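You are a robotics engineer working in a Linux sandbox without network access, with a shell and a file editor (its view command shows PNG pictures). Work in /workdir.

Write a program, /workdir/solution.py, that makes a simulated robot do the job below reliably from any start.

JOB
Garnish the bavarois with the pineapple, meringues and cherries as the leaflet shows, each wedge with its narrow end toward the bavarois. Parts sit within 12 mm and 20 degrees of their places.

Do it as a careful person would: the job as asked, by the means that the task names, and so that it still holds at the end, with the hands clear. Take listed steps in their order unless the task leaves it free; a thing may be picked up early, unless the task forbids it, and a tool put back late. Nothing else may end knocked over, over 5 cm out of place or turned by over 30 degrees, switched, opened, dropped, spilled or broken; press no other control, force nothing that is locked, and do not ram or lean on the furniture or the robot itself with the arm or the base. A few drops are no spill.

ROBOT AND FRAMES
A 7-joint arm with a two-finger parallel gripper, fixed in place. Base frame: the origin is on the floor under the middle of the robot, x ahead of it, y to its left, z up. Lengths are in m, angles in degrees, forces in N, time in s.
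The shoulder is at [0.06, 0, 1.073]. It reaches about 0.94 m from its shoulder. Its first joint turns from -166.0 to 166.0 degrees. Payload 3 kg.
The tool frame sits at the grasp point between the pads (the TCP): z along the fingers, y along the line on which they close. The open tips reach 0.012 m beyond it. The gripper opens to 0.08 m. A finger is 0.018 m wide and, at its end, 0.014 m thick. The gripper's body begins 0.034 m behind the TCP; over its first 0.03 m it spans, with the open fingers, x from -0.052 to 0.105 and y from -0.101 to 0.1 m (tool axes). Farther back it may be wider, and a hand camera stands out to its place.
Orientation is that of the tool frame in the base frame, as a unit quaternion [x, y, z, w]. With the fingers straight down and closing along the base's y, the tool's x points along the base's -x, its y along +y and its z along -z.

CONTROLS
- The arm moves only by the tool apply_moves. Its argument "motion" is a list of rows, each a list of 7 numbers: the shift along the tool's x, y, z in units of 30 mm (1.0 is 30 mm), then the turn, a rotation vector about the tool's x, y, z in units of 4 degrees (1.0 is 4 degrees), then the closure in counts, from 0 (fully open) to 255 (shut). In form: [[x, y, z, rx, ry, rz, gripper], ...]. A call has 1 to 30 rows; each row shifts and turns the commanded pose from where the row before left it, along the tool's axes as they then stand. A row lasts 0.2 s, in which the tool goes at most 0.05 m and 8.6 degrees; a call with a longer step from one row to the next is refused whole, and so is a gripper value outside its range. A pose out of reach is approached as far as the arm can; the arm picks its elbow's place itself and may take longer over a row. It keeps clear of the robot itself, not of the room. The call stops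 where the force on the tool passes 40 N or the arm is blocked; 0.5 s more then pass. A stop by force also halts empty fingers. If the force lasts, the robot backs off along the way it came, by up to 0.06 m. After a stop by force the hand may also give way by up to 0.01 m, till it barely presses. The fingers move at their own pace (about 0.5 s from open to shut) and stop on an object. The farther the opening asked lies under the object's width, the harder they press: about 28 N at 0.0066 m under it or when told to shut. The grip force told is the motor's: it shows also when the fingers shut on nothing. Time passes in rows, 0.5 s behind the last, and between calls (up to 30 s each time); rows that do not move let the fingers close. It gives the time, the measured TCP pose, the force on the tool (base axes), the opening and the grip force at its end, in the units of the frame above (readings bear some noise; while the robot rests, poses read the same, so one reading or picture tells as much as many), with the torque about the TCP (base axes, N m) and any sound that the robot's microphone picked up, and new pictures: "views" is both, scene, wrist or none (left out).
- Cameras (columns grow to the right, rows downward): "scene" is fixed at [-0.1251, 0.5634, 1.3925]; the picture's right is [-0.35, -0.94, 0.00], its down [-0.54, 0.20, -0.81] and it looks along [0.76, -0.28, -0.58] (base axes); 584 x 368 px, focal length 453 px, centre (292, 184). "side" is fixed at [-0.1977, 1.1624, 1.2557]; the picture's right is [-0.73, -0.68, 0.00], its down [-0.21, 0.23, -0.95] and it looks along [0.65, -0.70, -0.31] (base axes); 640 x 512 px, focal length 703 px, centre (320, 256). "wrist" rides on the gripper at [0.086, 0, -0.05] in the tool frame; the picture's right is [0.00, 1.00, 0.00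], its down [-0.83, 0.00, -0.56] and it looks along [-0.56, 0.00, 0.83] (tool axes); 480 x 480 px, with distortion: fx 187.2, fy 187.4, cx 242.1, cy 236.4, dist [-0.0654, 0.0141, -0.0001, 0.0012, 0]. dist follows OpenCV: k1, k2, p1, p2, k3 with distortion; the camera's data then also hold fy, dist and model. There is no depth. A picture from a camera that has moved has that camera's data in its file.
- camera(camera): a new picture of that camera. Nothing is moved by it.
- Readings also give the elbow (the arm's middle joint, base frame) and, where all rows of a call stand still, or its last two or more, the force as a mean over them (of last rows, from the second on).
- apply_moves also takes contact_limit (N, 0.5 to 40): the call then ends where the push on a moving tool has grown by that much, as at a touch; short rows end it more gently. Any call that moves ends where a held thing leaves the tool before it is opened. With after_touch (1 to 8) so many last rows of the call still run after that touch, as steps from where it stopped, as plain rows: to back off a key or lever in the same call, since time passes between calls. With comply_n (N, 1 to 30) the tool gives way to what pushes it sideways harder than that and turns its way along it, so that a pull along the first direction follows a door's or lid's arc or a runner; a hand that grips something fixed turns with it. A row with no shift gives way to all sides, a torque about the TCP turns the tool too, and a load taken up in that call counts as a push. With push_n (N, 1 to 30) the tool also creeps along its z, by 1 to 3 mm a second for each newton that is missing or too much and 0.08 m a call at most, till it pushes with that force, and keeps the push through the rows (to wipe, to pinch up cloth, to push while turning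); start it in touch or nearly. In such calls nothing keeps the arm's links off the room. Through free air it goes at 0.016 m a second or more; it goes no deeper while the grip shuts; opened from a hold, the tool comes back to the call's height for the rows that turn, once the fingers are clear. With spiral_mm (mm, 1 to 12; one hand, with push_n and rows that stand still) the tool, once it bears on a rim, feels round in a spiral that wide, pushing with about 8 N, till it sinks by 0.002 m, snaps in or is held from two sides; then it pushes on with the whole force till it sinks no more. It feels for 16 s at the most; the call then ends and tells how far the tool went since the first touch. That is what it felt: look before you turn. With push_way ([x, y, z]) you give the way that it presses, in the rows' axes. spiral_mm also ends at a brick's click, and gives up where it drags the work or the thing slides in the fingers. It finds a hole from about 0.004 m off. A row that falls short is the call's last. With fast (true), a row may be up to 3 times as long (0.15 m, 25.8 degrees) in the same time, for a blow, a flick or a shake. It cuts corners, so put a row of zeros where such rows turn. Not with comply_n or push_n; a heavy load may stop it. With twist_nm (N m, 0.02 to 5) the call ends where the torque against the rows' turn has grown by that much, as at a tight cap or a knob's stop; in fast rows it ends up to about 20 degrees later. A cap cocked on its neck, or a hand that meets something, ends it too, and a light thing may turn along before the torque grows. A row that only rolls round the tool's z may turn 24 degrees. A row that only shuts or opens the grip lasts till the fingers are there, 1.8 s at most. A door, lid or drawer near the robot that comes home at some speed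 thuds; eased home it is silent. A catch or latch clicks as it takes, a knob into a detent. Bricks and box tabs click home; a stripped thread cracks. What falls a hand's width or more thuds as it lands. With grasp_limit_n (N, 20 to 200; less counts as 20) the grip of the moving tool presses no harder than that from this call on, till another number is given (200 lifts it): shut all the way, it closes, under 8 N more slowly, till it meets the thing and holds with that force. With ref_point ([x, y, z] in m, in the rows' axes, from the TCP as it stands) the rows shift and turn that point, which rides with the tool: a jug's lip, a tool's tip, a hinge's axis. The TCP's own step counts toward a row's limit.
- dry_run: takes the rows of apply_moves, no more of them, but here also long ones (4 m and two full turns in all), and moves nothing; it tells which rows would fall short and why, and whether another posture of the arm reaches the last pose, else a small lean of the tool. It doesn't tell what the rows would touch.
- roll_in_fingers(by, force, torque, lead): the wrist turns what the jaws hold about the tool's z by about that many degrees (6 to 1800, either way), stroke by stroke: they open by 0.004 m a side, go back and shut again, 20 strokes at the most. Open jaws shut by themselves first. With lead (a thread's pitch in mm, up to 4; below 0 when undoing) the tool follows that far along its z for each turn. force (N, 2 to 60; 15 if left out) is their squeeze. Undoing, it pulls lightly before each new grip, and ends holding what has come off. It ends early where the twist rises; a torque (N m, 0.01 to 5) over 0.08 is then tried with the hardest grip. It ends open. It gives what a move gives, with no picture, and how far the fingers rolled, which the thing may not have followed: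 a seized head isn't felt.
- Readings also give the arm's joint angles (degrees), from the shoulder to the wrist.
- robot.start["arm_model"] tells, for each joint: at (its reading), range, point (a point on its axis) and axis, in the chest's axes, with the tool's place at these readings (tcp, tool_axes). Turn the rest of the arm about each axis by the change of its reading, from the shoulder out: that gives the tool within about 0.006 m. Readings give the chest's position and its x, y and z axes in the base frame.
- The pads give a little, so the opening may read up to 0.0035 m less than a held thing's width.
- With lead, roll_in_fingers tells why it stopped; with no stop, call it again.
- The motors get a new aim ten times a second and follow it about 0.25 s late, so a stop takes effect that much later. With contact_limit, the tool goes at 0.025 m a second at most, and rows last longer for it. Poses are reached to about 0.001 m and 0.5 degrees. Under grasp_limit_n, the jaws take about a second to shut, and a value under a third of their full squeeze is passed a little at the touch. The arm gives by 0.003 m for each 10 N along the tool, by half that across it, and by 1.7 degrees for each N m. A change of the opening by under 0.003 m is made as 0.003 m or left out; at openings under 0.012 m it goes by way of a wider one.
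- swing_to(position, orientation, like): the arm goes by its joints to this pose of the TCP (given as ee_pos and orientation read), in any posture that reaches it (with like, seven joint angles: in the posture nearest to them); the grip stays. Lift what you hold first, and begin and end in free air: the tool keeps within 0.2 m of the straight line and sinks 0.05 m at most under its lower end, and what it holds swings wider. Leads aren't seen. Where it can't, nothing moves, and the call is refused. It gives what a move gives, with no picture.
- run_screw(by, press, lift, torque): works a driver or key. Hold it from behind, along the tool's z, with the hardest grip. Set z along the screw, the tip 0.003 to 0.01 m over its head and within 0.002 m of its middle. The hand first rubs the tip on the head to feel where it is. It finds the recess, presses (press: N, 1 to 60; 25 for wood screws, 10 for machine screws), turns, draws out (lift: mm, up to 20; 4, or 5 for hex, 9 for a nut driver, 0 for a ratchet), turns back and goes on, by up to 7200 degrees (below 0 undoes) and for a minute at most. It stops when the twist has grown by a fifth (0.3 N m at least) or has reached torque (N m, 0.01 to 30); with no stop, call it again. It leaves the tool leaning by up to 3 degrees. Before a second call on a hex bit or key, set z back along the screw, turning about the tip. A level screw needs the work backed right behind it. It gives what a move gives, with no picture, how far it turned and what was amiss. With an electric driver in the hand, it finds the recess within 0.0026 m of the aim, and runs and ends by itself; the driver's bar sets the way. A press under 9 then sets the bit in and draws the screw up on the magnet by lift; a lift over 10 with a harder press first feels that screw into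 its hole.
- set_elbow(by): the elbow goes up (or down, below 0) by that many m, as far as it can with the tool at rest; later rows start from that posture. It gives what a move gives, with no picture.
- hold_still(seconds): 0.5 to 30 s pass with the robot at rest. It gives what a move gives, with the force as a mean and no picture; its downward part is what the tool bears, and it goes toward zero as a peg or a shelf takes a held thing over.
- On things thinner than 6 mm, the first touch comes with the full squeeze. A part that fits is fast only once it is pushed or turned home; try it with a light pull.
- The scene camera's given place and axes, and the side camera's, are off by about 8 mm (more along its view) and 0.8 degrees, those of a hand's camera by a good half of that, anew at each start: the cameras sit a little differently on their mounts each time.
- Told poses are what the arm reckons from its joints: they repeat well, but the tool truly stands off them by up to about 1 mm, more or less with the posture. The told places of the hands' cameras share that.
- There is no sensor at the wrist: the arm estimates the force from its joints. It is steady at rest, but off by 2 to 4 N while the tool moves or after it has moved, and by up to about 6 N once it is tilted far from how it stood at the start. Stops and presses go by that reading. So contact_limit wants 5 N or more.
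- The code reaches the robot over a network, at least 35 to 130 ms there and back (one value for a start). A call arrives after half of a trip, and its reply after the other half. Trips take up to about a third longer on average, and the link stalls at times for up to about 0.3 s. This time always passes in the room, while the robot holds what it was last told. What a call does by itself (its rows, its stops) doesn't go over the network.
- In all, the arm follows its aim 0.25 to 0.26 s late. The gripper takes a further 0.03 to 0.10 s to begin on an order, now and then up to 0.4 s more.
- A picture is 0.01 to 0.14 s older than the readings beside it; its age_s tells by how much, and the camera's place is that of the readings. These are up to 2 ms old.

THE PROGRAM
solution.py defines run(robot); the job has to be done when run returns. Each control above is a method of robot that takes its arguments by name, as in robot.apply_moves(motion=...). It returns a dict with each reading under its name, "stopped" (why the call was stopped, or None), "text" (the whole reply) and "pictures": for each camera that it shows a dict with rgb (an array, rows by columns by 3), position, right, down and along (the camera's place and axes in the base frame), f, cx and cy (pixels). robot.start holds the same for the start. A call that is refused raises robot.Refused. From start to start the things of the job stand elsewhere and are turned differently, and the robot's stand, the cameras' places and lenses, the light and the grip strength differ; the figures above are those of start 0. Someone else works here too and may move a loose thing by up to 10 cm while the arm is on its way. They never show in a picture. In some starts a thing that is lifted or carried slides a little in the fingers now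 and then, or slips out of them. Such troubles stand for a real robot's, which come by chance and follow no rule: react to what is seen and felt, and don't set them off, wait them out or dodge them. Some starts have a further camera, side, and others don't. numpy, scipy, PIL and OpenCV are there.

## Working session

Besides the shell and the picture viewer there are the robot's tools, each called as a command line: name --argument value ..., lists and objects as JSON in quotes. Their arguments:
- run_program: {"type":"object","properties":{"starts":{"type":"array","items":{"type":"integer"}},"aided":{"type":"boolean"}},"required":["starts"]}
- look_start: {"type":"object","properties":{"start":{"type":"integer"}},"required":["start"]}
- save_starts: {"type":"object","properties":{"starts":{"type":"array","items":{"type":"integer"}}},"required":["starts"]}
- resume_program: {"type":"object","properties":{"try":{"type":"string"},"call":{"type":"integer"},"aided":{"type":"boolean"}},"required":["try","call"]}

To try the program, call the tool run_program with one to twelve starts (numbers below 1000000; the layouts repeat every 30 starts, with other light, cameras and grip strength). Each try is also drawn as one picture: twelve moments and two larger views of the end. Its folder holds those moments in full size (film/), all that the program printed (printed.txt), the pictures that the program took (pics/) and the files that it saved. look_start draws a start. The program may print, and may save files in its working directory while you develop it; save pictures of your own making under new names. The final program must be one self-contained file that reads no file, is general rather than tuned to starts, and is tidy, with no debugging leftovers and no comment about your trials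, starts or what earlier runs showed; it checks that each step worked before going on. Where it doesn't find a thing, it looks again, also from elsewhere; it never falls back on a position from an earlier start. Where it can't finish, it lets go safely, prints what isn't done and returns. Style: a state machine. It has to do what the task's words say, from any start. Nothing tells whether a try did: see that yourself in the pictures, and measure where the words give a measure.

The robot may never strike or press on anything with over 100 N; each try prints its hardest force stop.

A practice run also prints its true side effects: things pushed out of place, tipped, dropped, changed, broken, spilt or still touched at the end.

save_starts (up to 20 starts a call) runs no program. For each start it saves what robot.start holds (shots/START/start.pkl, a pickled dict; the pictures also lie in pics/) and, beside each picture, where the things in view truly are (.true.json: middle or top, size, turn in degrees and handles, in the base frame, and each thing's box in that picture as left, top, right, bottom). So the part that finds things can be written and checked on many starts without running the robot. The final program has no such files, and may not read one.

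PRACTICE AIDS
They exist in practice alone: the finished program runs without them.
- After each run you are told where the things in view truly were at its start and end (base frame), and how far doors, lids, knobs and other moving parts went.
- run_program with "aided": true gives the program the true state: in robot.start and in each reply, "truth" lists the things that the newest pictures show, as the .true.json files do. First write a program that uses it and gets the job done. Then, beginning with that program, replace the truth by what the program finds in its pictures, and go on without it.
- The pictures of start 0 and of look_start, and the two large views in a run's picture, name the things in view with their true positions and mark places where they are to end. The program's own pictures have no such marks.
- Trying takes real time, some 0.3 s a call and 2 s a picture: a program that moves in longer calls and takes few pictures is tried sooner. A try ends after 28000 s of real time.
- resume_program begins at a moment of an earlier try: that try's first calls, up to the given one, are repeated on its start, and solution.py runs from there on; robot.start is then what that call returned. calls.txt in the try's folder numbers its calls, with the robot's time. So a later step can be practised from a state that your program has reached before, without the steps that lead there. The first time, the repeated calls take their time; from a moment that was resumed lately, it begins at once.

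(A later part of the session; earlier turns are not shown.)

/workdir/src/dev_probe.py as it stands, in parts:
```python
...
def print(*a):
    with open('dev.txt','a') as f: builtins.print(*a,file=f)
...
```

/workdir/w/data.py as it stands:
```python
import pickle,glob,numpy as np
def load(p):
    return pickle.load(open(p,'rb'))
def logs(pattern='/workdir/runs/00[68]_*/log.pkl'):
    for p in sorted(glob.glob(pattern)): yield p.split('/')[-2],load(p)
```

```bash
cd /workdir; for d in runs/009* runs/010* runs/011* runs/012_start22 runs/013* ; do echo == $d; cut -c1-200 $d/printed.txt | head -40; done | head -150; sed -n 1,92p src/dev_probe.py | head -100
```

```text
== runs/009_start22
two-step, no limit
30.1/0.1 23.0/16.4 25.9/0.2 41.9/0.1 | 30.1/0.1 25.9/0.0 25.9/0.1 41.9/0.0 | 30.1/0.0 25.9/0.0 25.9/0.0 41.9/0.0 | 30.1/0.1 25.9/0.0 25.9/0.1 41.9/0.0 | 30.1/0.0 25.9/0.1 25.9/0.1 41.9/0.1 | 30.1/0.0 
one-step, no limit
25.9/0.1 | 25.9/0.1 | 25.9/0.2 | 25.9/0.1 | 25.9/0.0 | 25.9/0.1 | 25.9/0.1 | 25.9/0.1 | 25.9/0.0 | 25.9/0.1 | 25.9/0.1 | 25.9/0.1 | 
one-step, limit
25.9/0.1 | 25.9/0.2 | 25.9/0.2 | 25.9/0.0 | 25.9/0.1 | 25.9/0.1 | 25.9/0.0 | 25.6/0.1 | 25.6/0.1 | 25.6/0.0 | 25.6/0.0 | 25.6/0.0 | 
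== runs/010_start22
ask 29.49 29.1/0.1 29.1/0.0
ask 29.18 29.1/0.1 29.1/0.1
ask 28.86 29.1/0.1 29.1/0.0
ask 28.55 28.2/0.0 28.2/0.0
ask 28.24 28.2/0.1 28.2/0.0
ask 27.92 28.2/0.0 28.2/0.0
ask 27.61 27.2/0.1 27.2/0.1
ask 27.29 27.2/0.1 27.2/0.1
ask 26.98 27.2/0.2 27.2/0.1
ask 26.67 26.6/1.2 26.6/1.4
ask 26.35 25.0/20.5 26.2/0.2
== runs/011_start22
117.80s 30.1/0.0
24.3 118.70s 26.2/4.6 26.2/4.8 26.2/4.2 26.2/5.3 123.30s 30.1/0.1
24.3 124.20s 26.2/4.9 26.2/5.2 26.2/5.0 26.2/4.8 128.80s 30.1/0.0
24.9 129.70s 25.9/6.0 25.9/6.2 25.9/5.6 25.9/6.0 133.90s 30.1/0.1
25.5 134.90s 26.2/3.2 26.2/3.4 26.2/3.1 26.2/3.1 139.00s 30.4/0.1
26.1 139.70s 24.3/19.7 25.9/0.1 25.9/0.1 25.9/0.0 143.90s 30.1/0.2
== runs/012_start22
(20.0, 0.002) 24.5:26.9/6.9 24.5:26.9/6.6 24.0:26.6/9.4 24.0:26.6/8.4 23.5:25.9/10.1 23.5:25.9/8.6 23.0:25.6/10.5 23.0:25.6/10.2 22.5:25.6/10.2 22.5:25.6/9.4 22.0:25.3/10.9 22.0:25.0/11.0 21.5:25.0/11
(30.0, 0.004) 24.5:26.6/5.6 24.5:26.2/6.7 24.0:26.2/7.3 24.0:26.2/7.1 23.5:25.9/9.3 23.5:25.6/9.6 23.0:25.6/9.2 23.0:25.6/9.7 22.5:25.0/10.5 22.5:25.0/9.3 22.0:24.6/11.2 22.0:25.0/9.3 21.5:25.0/9.8 21
(-20.0, 0.002) 24.5:26.6/6.6 24.5:26.2/6.3 24.0:26.2/7.1 24.0:26.2/6.5 23.5:26.2/9.3 23.5:25.9/9.6 23.0:25.3/10.4 23.0:25.3/10.0 22.5:25.3/9.8 22.5:25.3/9.6 22.0:25.0/11.1 22.0:25.0/9.2 21.5:24.6/10.5
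(12.0, 0.004) 24.5:26.2/8.6 24.5:26.6/7.1 24.0:26.6/7.7 24.0:26.2/8.6 23.5:26.2/9.4 23.5:26.2/8.9 23.0:25.6/10.6 23.0:25.6/9.9 22.5:25.3/10.7 22.5:25.3/9.4 22.0:25.0/11.2 22.0:25.0/9.5 21.5:25.0/11.5 
== runs/013_start4
ask 28.55 1.0s 29.1/0.0 29.1/0.0 | 1.0s 29.1/0.0 29.1/0.1
ask 28.24 1.0s 28.0/0.1 28.0/0.1 | 1.0s 28.0/0.0 28.0/0.1
ask 27.92 0.8s 28.0/0.1 28.0/0.1 | 0.8s 28.0/0.1 28.0/0.1
ask 27.61 1.0s 28.0/0.1 28.0/0.2 | 1.0s 28.0/0.2 28.0/0.0
ask 27.29 1.0s 26.9/0.1 26.9/0.1 | 0.8s 26.9/0.1 26.9/0.2
ask 26.98 1.0s 26.9/0.0 26.9/0.1 | 0.9s 26.9/0.1 26.9/0.0
ask 26.67 1.0s 26.9/0.1 26.9/0.1 | 0.8s 26.9/0.0 26.9/0.0
ask 26.35 0.8s 26.0/0.5 26.0/0.2 | 1.1s 26.3/0.3 26.3/0.4
ask 26.04 5.7s 26.3/0.1 26.3/0.3 | 5.7s 26.3/0.8 26.3/0.1
ask 25.73 1.0s 25.8/1.7 25.8/1.5 | 1.0s 26.0/0.4 26.0/1.3
ask 25.41 1.0s 25.5/1.9S 25.5/2.2 | 1.5s 24.9/0.1 24.9/0.0
ask 25.10 1.0s 24.9/0.0 24.9/0.0 | 1.0s 24.9/0.1 24.9/0.0
ask 24.78 1.0s 24.9/0.1 24.9/0.0 | 1.1s 24.9/0.1 24.9/0.1
ask 24.47 1.0s 24.1/1.0 24.1/0.8 | 0.8s 24.4/1.0 24.4/0.2
ask 24.16 0.8s 24.4/0.6 24.4/0.6 | 5.6s 24.4/0.1 24.4/0.1
ask 23.84 1.1s 24.1/1.2 24.1/1.4 | 5.6s 24.1/1.1 24.1/1.3
ask 23.53 1.2s 23.8/2.1 23.8/2.5 | 1.3s 23.0/7.2 23.0/7.6
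ask 23.22 1.1s 23.8/2.7 23.8/3.2 | 1.0s 23.5/4.0 23.5/4.0
ask 22.90 0.8s 23.5/4.4 23.5/4.2 | 1.0s 23.5/4.1 23.5/4.1
ask 22.59 1.0s 23.5/4.4 23.5/4.4 | 1.0s 23.5/4.6 23.5/4.7
ask 22.27 1.5s 22.1/1.3S 22.4/2.7 | 1.2s 19.9/30.6 19.9/30.9
ask 21.96 1.0s 22.1/1.7 22.1/1.0 | 0.9s 19.9/31.7 19.6/30.9
import pickle,builtins
def print(*a):
    with open('dev.txt','a') as f: builtins.print(*a,file=f)
NAMES={'pineapple wedge':WEDGE,'meringue':MERINGUE,'pineapple ring':RING,'cocktail cherry':CHERRY}
LEAF=LEAFDATA
class Arm:
    def __init__(s,robot):
        s.robot=robot; s.reading=robot.start; s.closure=0; s.log=[('start',robot.start)]; s.cp,s.ca=s.pos,s.axes
    @property
    def pos(s): return np.array(s.reading['ee_pos'])
    @property
    def axes(s): return Rotation.from_quat(s.reading['orientation']).as_matrix()
    @property
    def pose(s):
        x,y,z=s.ca.T; h=bearing(y)+90
        return Pose(s.cp,h,np.degrees(np.arctan2(z@unit(h),-z[2])))
    def rows(s,way,step):
        rows=[];pos,axes,pose=s.cp,s.ca,s.pose
        for goal in way:
            for p in interpolate(pose,goal,step,7.0):
                rows.append([*map(float,axes.T@(p.pos-pos)/0.03),*map(float,Rotation.from_matrix(axes.T@p.axes).as_rotvec(degrees=True)/4),s.closure])
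                pos,axes=p.pos,p.axes
            pose=goal
        return rows
    def move(s,way,tag,step=0.035,look=False,**kw):
        rows=s.rows(way,step)+[[0,0,0,0,0,0,s.closure]]
        s.send(rows,tag,look,**kw)
        e=(s.pos-way[-1].pos)*1000; ea=np.degrees(Rotation.from_matrix(s.axes.T@way[-1].axes).magnitude())
        s.cp,s.ca=way[-1].pos,way[-1].axes
        if np.linalg.norm(e)>1.5 or ea>.8 or s.reading['stopped']:
            print('  !',tag,e.round(1),round(ea,1),s.reading['joint angles'],s.reading['ft_force'],s.reading['stopped'],[l for l in s.reading['text'].split('\n') if l.split(':')[0] not in s.robot.start and 'joints allow' not in l])
            if s.reading['stopped'] or np.linalg.norm(s.reading['ft_force'])<5: s.cp,s.ca=s.pos,s.axes
    def send(s,rows,tag,look=False,**kw):
        while rows:
            part,rows=rows[:30],rows[30:]
            if look and not rows: kw['views']='wrist'
            s.reading=s.robot.apply_moves(motion=part,**kw)
            s.log.append((tag,s.reading))
            if s.reading['stopped']: break
    def grip(s,opening,tag,look=False):
        s.closure=int(round(255*(1-opening/0.08))); s.send([[0,0,0,0,0,0,s.closure]]*2,tag,look)
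def run(robot):
    arm=Arm(robot); w=World()
    key=min(LEAF,key=lambda k:np.linalg.norm(np.array(k)-robot.start['ee_pos'])); L=LEAF[key]
    w.plate=Site(np.array([*L[0],0.]),L[1]+45); w.leaflet=Site(np.array([L[2],L[3],0.]),L[4])
    known={}
    def update():
        for t in arm.reading.get('truth',[]):
            if t['name']=='bavarois': w.plate=Site(np.array(t['centre']),t['yaw']+45)
    def truth_parts():
        r=robot.camera(camera='scene'); r2=robot.camera(camera='side')
        T={tuple(t['centre']):t for t in r['truth']+r2['truth']+arm.reading['truth']}
        return [Part(NAMES[t['name']],at_height(t['centre'],t['foot_top_z'][0]),t['yaw']) for t in T.values() if t['name'] in NAMES]
    def nearest(kind,pos):
        c=[t for t in arm.reading['truth'] if NAMES.get(t['name']) is kind]
        return min(c,key=lambda t:np.linalg.norm(np.array(t['centre'])-pos),default=None)
    def inhand(kind,tag):
        t=nearest(kind,arm.pos)
        if t is None: print('   ',tag,'not seen'); return
        print('   ',tag,'rel',(arm.axes.T@(t['centre']-arm.pos)*1000).round(1),'yaw',round(wrap(t['yaw']-arm.pose.heading),1),'tilt',t['tilt'],'open',arm.reading['opening'],arm.reading['grasp_force'],'F',arm.reading['ft_force'],arm.reading['stopped'] or '',[l for l in arm.reading['text'].split('\n') if 'sound' in l or 'hear' in l])

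    arm.move([arm.pose.at(max(1.08,arm.pos[2]))],'overview',look=True)
    for lim,frm in ((200,121),(20,121),(200,156),(20,156)):
        o=[]
        for k in range(8):
            robot.apply_moves(motion=[[0,0,0,0,0,0,frm]],grasp_limit_n=lim); o.append(round(1000*robot.apply_moves(motion=[[0,0,0,0,0,0,177]]*2)['opening'],1))
        builtins.print(lim,frm,o)
    w.parts=truth_parts()
    sw=[p for p in w.parts if p.kind in (MERINGUE,CHERRY)]
    w.trays=[Site(np.mean([p.pos for p in sw],0)+0.003*unit(sw[0].yaw+90),sw[0].yaw)]
    rng=np.random.default_rng(1)
    for n,part in enumerate([p for p in w.parts if p.kind is MERINGUE]):
        for k in range(2):
            o=grasp_options(w,part,part); o={k:v for k,v in o.items() if v[0]<2.5 and k[1]==0.004}
            if not o: break
            want=(20,30,-20,12)[n]
            key=min(o,key=lambda k:abs(k[0]-want)); pick=o[key][1]
            arm.closure=int(round(255*(1-0.042/0.08)))
            arm.move(route(w,arm.pose,pick.raised(HOVER),0.042),'hover'); robot.hold_still(seconds=1.5); arm.reading=robot.camera(camera='wrist')
            tr=nearest(MERINGUE,part.pos)
            if level_distance(np.array(tr['centre']),part.pos)<0.003: break
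            part.pos=at_height(tr['centre'],0.744)
        else: continue
        if not o: continue
        arm.move([pick],'down',step=0.015)
        ask=(24.5,23.7,22.9,22.1)[n]; c=int(round(255*(1-ask/80)))
        f=lambda r:'%.1f/%.1f%s'%(r['opening']*1000,r['grasp_force'],'S' if r['stopped'] else '')
        r=robot.apply_moves(motion=[[0,0,0,0,0,0,c]]*2,grasp_limit_n=200); arm.closure=c; out=[f(r)]
        arm.move([pick.raised(0.03)],'lift',step=0.015); out.append(f(arm.reading)); out.append(f(robot.hold_still(seconds=12)))
        arm.move([pick.raised(0.001)],'put',step=0.015); arm.closure=121; arm.reading=robot.apply_moves(motion=[[0,0,0,0,0,0,121]])
        builtins.print(n,part.pos.round(2),key[:2],ask,' '.join(out))
        arm.move([pick.raised(HOVER)],'up')
```

```bash
cd /workdir; ls runs/014_start4 runs/018_start29; for d in runs/014*; do echo == $d; cat $d/printed.txt | cut -c1-250; done; for d in runs/012_start4 runs/012_start15; do echo == $d;  cat $d/printed.txt | cut -c1-400; done; grep -h meringue runs/018_start{3,4,15}/dev.txt | cut -c1-120; grep -n "grasp" runs/017_start29/dev.txt | head -20
```

```text
runs/014_start4:
calls.txt
dev.txt
film
film.png
pics
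printed.txt
solution.py

runs/018_start29:
calls.txt
dev.txt
film
film.png
pics
printed.txt
solution.py
== runs/014_start15
200 121 [23.9, 23.9, 23.9, 23.9, 23.9, 23.9, 23.9, 23.9]
20 121 [24.7, 23.9, 23.9, 23.9, 23.9, 24.7, 23.7, 23.7]
200 156 [24.7, 24.7, 24.7, 24.7, 24.7, 24.7, 24.7, 24.7]
20 156 [25.7, 25.7, 25.7, 25.7, 24.4, 25.5, 24.4, 24.2]
0 [0.91 0.17 0.74] (30.0, 0.004) 24.5 26.3/8.7 26.3/8.8 26.3/9.3
1 [0.84 0.22 0.74] (30.0, 0.004) 23.7 25.5/8.7 25.5/8.6 25.5/8.7
2 [0.87 0.12 0.74] (-20.0, 0.004) 22.9 24.7/9.7 24.7/9.9 24.7/9.6
3 [0.8  0.18 0.74] (12.0, 0.004) 22.1 24.2/10.1 24.2/10.6 23.9/10.2
== runs/014_start20
200 121 [24.0, 24.0, 24.0, 24.0, 24.0, 24.0, 24.0, 24.0]
20 121 [24.0, 24.0, 24.0, 24.0, 24.0, 24.0, 25.0, 24.0]
200 156 [24.0, 24.0, 24.0, 24.0, 24.0, 24.0, 24.0, 24.0]
20 156 [26.0, 26.0, 26.0, 26.0, 24.8, 25.7, 25.7, 24.5]
0 [0.7  0.62 0.74] (40.0, 0.004) 24.5 25.5/8.5 25.0/6.8 25.0/6.6
1 [0.6  0.56 0.74] (30.0, 0.004) 23.7 25.5/9.3 25.5/9.6 25.5/9.8
2 [0.69 0.56 0.74] (-20.0, 0.004) 22.9 24.3/11.4 24.3/11.2 24.3/11.0
3 [0.6  0.56 0.74] (12.0, 0.004) 22.1 23.2/10.1 23.5/10.2 23.2/10.4
== runs/014_start4
200 121 [24.1, 24.1, 24.1, 24.1, 24.1, 24.1, 24.1, 24.1]
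20 121 [26.0, 26.0, 26.0, 26.0, 26.0, 24.9, 24.9, 24.9]
200 156 [24.9, 24.9, 24.9, 24.9, 24.9, 24.9, 24.9, 24.9]
20 156 [24.9, 23.8, 24.1, 24.1, 24.1, 24.6, 23.5, 23.5]
0 [0.65 0.62 0.74] (20.0, 0.004) 24.5 25.8/5.1 25.8/4.9 25.8/4.3
1 [0.56 0.61 0.74] (30.0, 0.004) 23.7 25.5/7.2 25.5/7.9 25.5/7.4
2 [0.66 0.56 0.74] (-20.0, 0.004) 22.9 24.4/10.3 24.4/10.7 24.4/10.6
3 [0.57 0.55 0.74] (12.0, 0.004) 22.1 24.4/12.2 24.4/12.2 24.4/12.2
== runs/012_start4
(25.0, 0.002) 24.5:25.5/7.4 24.5:25.8/4.8 24.0:25.5/7.2 24.0:24.1/1.4S 23.5:24.1/3.5 23.5:24.1/3.6 23.0:23.8/3.8 23.0:23.8/3.9 22.5:17.6/19.6S
(30.0, 0.004) 24.5:25.5/9.2 24.5:25.8/5.7 24.0:25.5/7.4 24.0:25.2/9.2 23.5:25.2/8.7 23.5:25.2/8.7 23.0:24.4/10.4 23.0:24.6/9.3 22.5:24.1/10.6 22.5:24.4/8.8 22.0:23.8/10.5 22.0:24.1/9.3 21.5:23.5/11.5 21.0:23.2/11.4 20.5:22.1/13.0
(-20.0, 0.002) 24.5:26.3/8.9 24.5:26.3/8.8 24.0:25.5/9.7 24.0:25.5/9.9 23.5:25.2/10.2 23.5:25.2/9.0 23.0:24.9/10.6 23.0:24.9/11.1 22.5:24.4/12.0 22.5:24.4/11.8 22.0:23.5/12.8 22.0:23.8/9.2 21.5:23.5/11.5 21.0:23.5/12.6 20.5:22.7/13.3 20.0:22.1/14.1
(12.0, 0.004) 24.5:26.3/9.6 24.5:26.3/8.2 24.0:25.8/10.7 24.0:25.8/9.4 23.5:24.9/11.3 23.5:25.2/10.3 23.0:24.9/11.9 23.0:24.9/11.6 22.5:24.6/11.6 22.5:24.6/12.1 22.0:24.4/12.1 22.0:23.8/12.9 21.5:23.8/12.5 21.0:23.0/14.5 20.5:22.4/15.1
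== runs/012_start15
(30.0, 0.002) 24.5:26.0/8.4 24.5:26.0/7.6 24.0:26.0/8.4 24.0:26.0/7.5 23.5:25.5/9.9 23.5:25.2/10.8 23.0:25.0/10.4 23.0:25.0/10.7 22.5:24.7/11.4 22.5:24.7/11.2 22.0:24.4/11.9 22.0:23.7/12.5 21.5:23.9/11.1 21.0:23.1/13.1 20.5:22.6/14.3 20.0:22.6/12.6 19.0:22.1/15.4
(30.0, 0.004) 24.5:26.0/7.9 24.5:25.5/8.9 24.0:25.2/8.4 24.0:25.5/5.0 23.5:25.2/7.3 23.5:25.2/8.3 23.0:24.2/9.4 23.0:24.4/9.3 22.5:24.4/8.0 22.5:24.4/7.7 22.0:23.9/9.8 22.0:24.2/8.7 21.5:23.7/10.3 21.0:23.1/10.7 20.5:22.6/10.8 20.0:22.4/11.6
Traceback (most recent call last):
  File "solution.py", line 438, in run
    arm.move(route(w,arm.pose,pick.raised(HOVER),0.042),'hover'); robot.hold_still(seconds=1.5); arm.reading=robot.camera(camera='wrist')
    ~~~~~~~~^^^^^^^^^^^^^^^^^^^^^^^^^^^^^^^^^^^^^^^^^^^^^^^^^^^^
  File "solution.py", line 390, in move
    rows=s.rows(way,step)+[[0,0,0,0,0,0,s.closure]]
         ~~~~~~^^^^^^^^^^
  File "solution.py", line 383, in rows
    for goal in way:
                ^^^
TypeError: 'NoneType' object is not iterable
meringue2 rep 0 lean 35 end 0 gap 3.0 dx 6.0 ask 23.8 z -1.0 | 25.8/8.1 1.2s then 25.8/8.2 | moved 0 0 yaw 0 up 13 tilt 
meringue2 rep 1 lean 20 end 0 gap 1.5 dx -2.0 ask 23.8 z -0.7 | 25.8/7.5 1.2s then 25.8/7.7 | moved 0 0 yaw 2 up 12 tilt
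meringue5 rep 0 lean 20 end 0 gap 6.0 dx 0.0 ask 23.8 z -0.7 | 25.8/8.4 1.1s then 25.8/8.0 | moved 0 0 yaw 1 up 13 tilt 
meringue5 rep 1 lean 20 end 0 gap 6.0 dx -4.0 ask 23.8 z 0.8 | 25.8/6.0 1.2s then 25.8/6.1 | moved 1 -1 yaw 2 up 12 tilt
meringue8 rep 0 lean 20 end 0 gap 3.0 dx -4.0 ask 23.8 z -0.5 | 25.8/7.6 1.2s then 25.8/6.4 | moved -1 -1 yaw 1 up 13 ti
meringue8 rep 1 lean 20 end 0 gap 6.0 dx -2.0 ask 23.8 z 0.2 | 25.5/5.8 1.2s then 25.5/5.5 | moved 0 -1 yaw 0 up 13 tilt
meringue11 rep 0 lean 20 end 0 gap 1.5 dx -4.0 ask 23.8 z -0.3 | 26.3/9.1 1.0s then 26.3/9.2 | moved 0 0 yaw 0 up 13 til
meringue11 rep 1 lean 20 end 0 gap 6.0 dx -4.0 ask 23.8 z 0.3 | 26.0/8.9 1.2s then 26.0/9.3 | moved -0 -1 yaw 0 up 12 ti
meringue2 rep 1 lean 20 end 0 gap 6.0 dx 6.0 ask 23.8 z 1.1 | 25.2/7.9 1.4s then 25.2/7.5 | moved 0 1 yaw 1 up 11 tilt 0
meringue5 rep 0 lean 0 end 0 gap 4.5 dx -2.0 ask 23.8 z -0.6 | 25.5/8.1 1.0s then 25.5/9.3 | moved 1 2 yaw -3 up 13 tilt
meringue5 rep 1 lean 20 end 0 gap 1.5 dx -2.0 ask 23.8 z -0.8 | 25.5/9.3 1.2s then 25.5/9.8 | moved 0 1 yaw 1 up 13 tilt
meringue11 rep 0 lean 20 end 0 gap 1.5 dx 2.0 ask 23.8 z -0.6 | 25.5/10.6 1.2s then 25.5/10.0 | moved -1 1 yaw -1 up 13 
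meringue11 rep 1 lean 0 end 0 gap 1.5 dx -4.0 ask 23.8 z -0.1 | 25.5/8.6 1.2s then 25.5/8.8 | moved 1 1 yaw -1 up 13 til
meringue8 rep 0 lean 20 end 0 gap 1.5 dx 6.0 ask 23.8 z 0.1 | 25.7/8.2 1.1s then 25.7/7.5 | moved 0 -1 yaw 1 up 13 tilt 
meringue8 rep 1 lean 20 end 0 gap 4.5 dx -4.0 ask 23.8 z 0.0 | 25.5/7.1 1.1s then 25.5/7.6 | moved 0 0 yaw 1 up 13 tilt 
meringue11 rep 0 lean 20 end 0 gap 6.0 dx 2.0 ask 23.8 z -0.3 | 25.5/9.0 1.2s then 25.5/9.3 | moved -0 -1 yaw 1 up 13 ti
meringue11 rep 1 lean 20 end 0 gap 4.5 dx 4.0 ask 23.8 z -0.1 | 25.5/8.8 1.2s then 25.5/9.0 | moved 1 -1 yaw 1 up 13 til
6:   50   21 align   > grasp    err [ 1.  -0.5] y-0 n 4414
7:   56   23 grasp   > carry    open 24.4/18.3 rel [-0.4 -0.2  9. ] tilt 0
16:   86   40 align   > grasp    err [ 1.2 -1.5] y0 n 4414
17:   92   42 grasp   > carry    open 24.1/17.2 rel [1.3 0.5 9. ] tilt 1
23:  109   54 align   > grasp    err [ 2.1 -0.4] y-1 n 4414
24:  114   56 grasp   > carry    open 22.8/17.0 rel [ 2.7 -1.6 10.9] tilt 0
30:  137   68 align   > grasp    err [1.9 0.3] y-2 n 4414
31:  142   70 grasp   > carry    open 24.0/18.1 rel [-0.3 -0.4  7.1] tilt 3
37:  160   82 align   > grasp    err [ 1.7 -1. ] y0 n 4414
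38:  166   84 grasp   > carry    open 24.1/18.8 rel [-0.8 -0.6 10. ] tilt 0
44:  188   96 align   > grasp    err [ 1.7 -2.6] n 4414
45:  194   98 grasp   > carry    open 25.0/7.9 rel [ 1.7 -0.4  5.1] tilt 0
51:  220  111 align   > grasp    err [ 0.9 -1.7] n 4414
52:   ! grasp 224.3 [0.8461, 0.0113, 0.7619] [-1.4, -1.8, -1.6] 0.0232 2.1 ['stopped in row 2: the held thing left the tool; the commanded pose is now the measured one']
53:  226  113 grasp   > recover  open 23.6/0.0 rel [-1.   1.7 30.6] tilt 0
57:  238  122 align   > grasp    err [-0.5 -2. ] n 4414
58:  242  124 grasp   > recover  open 23.6/0.0 rel [-0.   1.7  4.1] tilt 0
62:  255  132 align   > grasp    err [-0.2 -2. ] n 4414
63:  259  134 grasp   > recover  open 23.6/0.0 rel [0.4 2.  4.1] tilt 0
70:  280  147 align   > grasp    err [-0.4 -0.7] n 4414
```

```bash
cd /workdir; python3 - <<'E'
import sys; sys.path.insert(0,'w')
from data import *
L=load('runs/017_start29/log.pkl')
for i in list(range(98,103))+list(range(112,118)):
    t,r=L[i]; print(i,t,r['clock'],r['ee_pos'],r['opening'],r['grasp_force'],r['stopped'])
print([t for t in L[122][1]['truth'] if t['name']=='meringue'])
print(L[114][1]['text'])
E
sed -n 110,118p runs/017_start29/calls.txt | cut -c1-200
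```

```text
98 grasp 191.1 [0.7774, 0.0704, 0.7621] 0.042 0.1 None
99 grasp 192.7 [0.7774, 0.0704, 0.762] 0.025 8.0 None
100 grasp 194.1 [0.7767, 0.0703, 0.7872] 0.025 7.9 None
101 carry 198.1 [0.6878, 0.2145, 0.7913] 0.025 7.8 None
102 carry 198.1 [0.6878, 0.2145, 0.7913] 0.025 7.8 None
112 near 219.9 [0.8456, 0.0112, 0.7921] 0.0421 0.0 None
113 grasp 222.8 [0.8461, 0.0114, 0.7618] 0.0421 0.0 None
114 grasp 224.3 [0.8461, 0.0113, 0.7619] 0.0232 2.1 stopped in row 2: the held thing left the tool; the commanded pose is now the measured one
115 grasp 225.6 [0.8456, 0.0116, 0.7861] 0.0236 0.0 None
116 recover 226.8 [0.8456, 0.0115, 0.7861] 0.0415 0.1 None
117 recover 228.2 [0.8457, 0.0121, 0.826] 0.0415 0.1 None
[{'name': 'meringue', 'centre': [0.887, 0.057, 0.757], 'size': [0.028, 0.027, 0.027], 'yaw': -40.0, 'tilt': 0, 'foot_top_z': [0.744, 0.771]}, {'name': 'meringue', 'centre': [0.818, 0.115, 0.757], 'size': [0.028, 0.027, 0.027], 'yaw': -40.0, 'tilt': 0, 'foot_top_z': [0.744, 0.771]}, {'name': 'meringue', 'centre': [0.855, 0.01, 0.757], 'size': [0.028, 0.027, 0.027], 'yaw': -48.0, 'tilt': 0, 'foot_top_z': [0.744, 0.771]}, {'name': 'meringue', 'centre': [0.686, 0.214, 0.761], 'size': [0.028, 0.027, 0.027], 'yaw': -132.0, 'tilt': 0, 'foot_top_z': [0.748, 0.775]}]
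clock: 224.3
ee_pos: [0.8461, 0.0113, 0.7619]
orientation: [0.985, 0.007, 0.172, -0.001]
ft_force: [-1.4, -1.8, -1.6]
mean force: [-1.38, -1.84, -1.63]
torque: [0.2, -0.13, 0.08]
opening: 0.0232
grasp_force: 2.1
joint angles: [-20.3, 65.4, 27.1, 75.0, -44.9, 28.9, -155.8]
elbow: [0.3711, -0.0749, 1.138]
joints allow a turn about the tool's z of: [320.0, -60.0]
chest position: [-0.0002, -0.0001, 1.073]
chest axes: [[1.0, 0.0, 0.0], [0.0, 1.0, 0.0], [0.0, 0.0, 1.0]]
stopped in row 2: the held thing left the tool; the commanded pose is now the measured one
110 218.2 s camera
111 219.9 s apply_moves
112 220.0 s camera
113 222.8 s apply_moves
114 224.3 s apply_moves
115 225.6 s apply_moves
116 226.8 s apply_moves
117 228.2 s apply_moves
118 230.6 s apply_moves
```

```bash
cd /workdir; cat > solution.py <<'E'
import time
def run(robot):
    r=robot.apply_moves(motion=[[0,0,0,0,0,0,255]]*2)
    print('shut',r['opening'],r['grasp_force'],r['clock'])
    o=[]
    for c in (121,179,121,180,121,181):
        r=robot.apply_moves(motion=[[0,0,0,0,0,0,c]]*2)
        if c>121: o.append((round(80*(1-c/255),1),round(1000*r['opening'],1)))
    print(o)
    if abs(robot.start['ee_pos'][0]-0.4588)<1e-4:
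        d=robot.dry_run(motion=[[0,0,0,0,0,0,181]]); print({k:v for k,v in d.items() if k!='pictures'})
        d=robot.camera(camera='wrist'); print({k:v for k,v in d.items() if k not in('pictures','text')})
E
```

```text
(no output)
```

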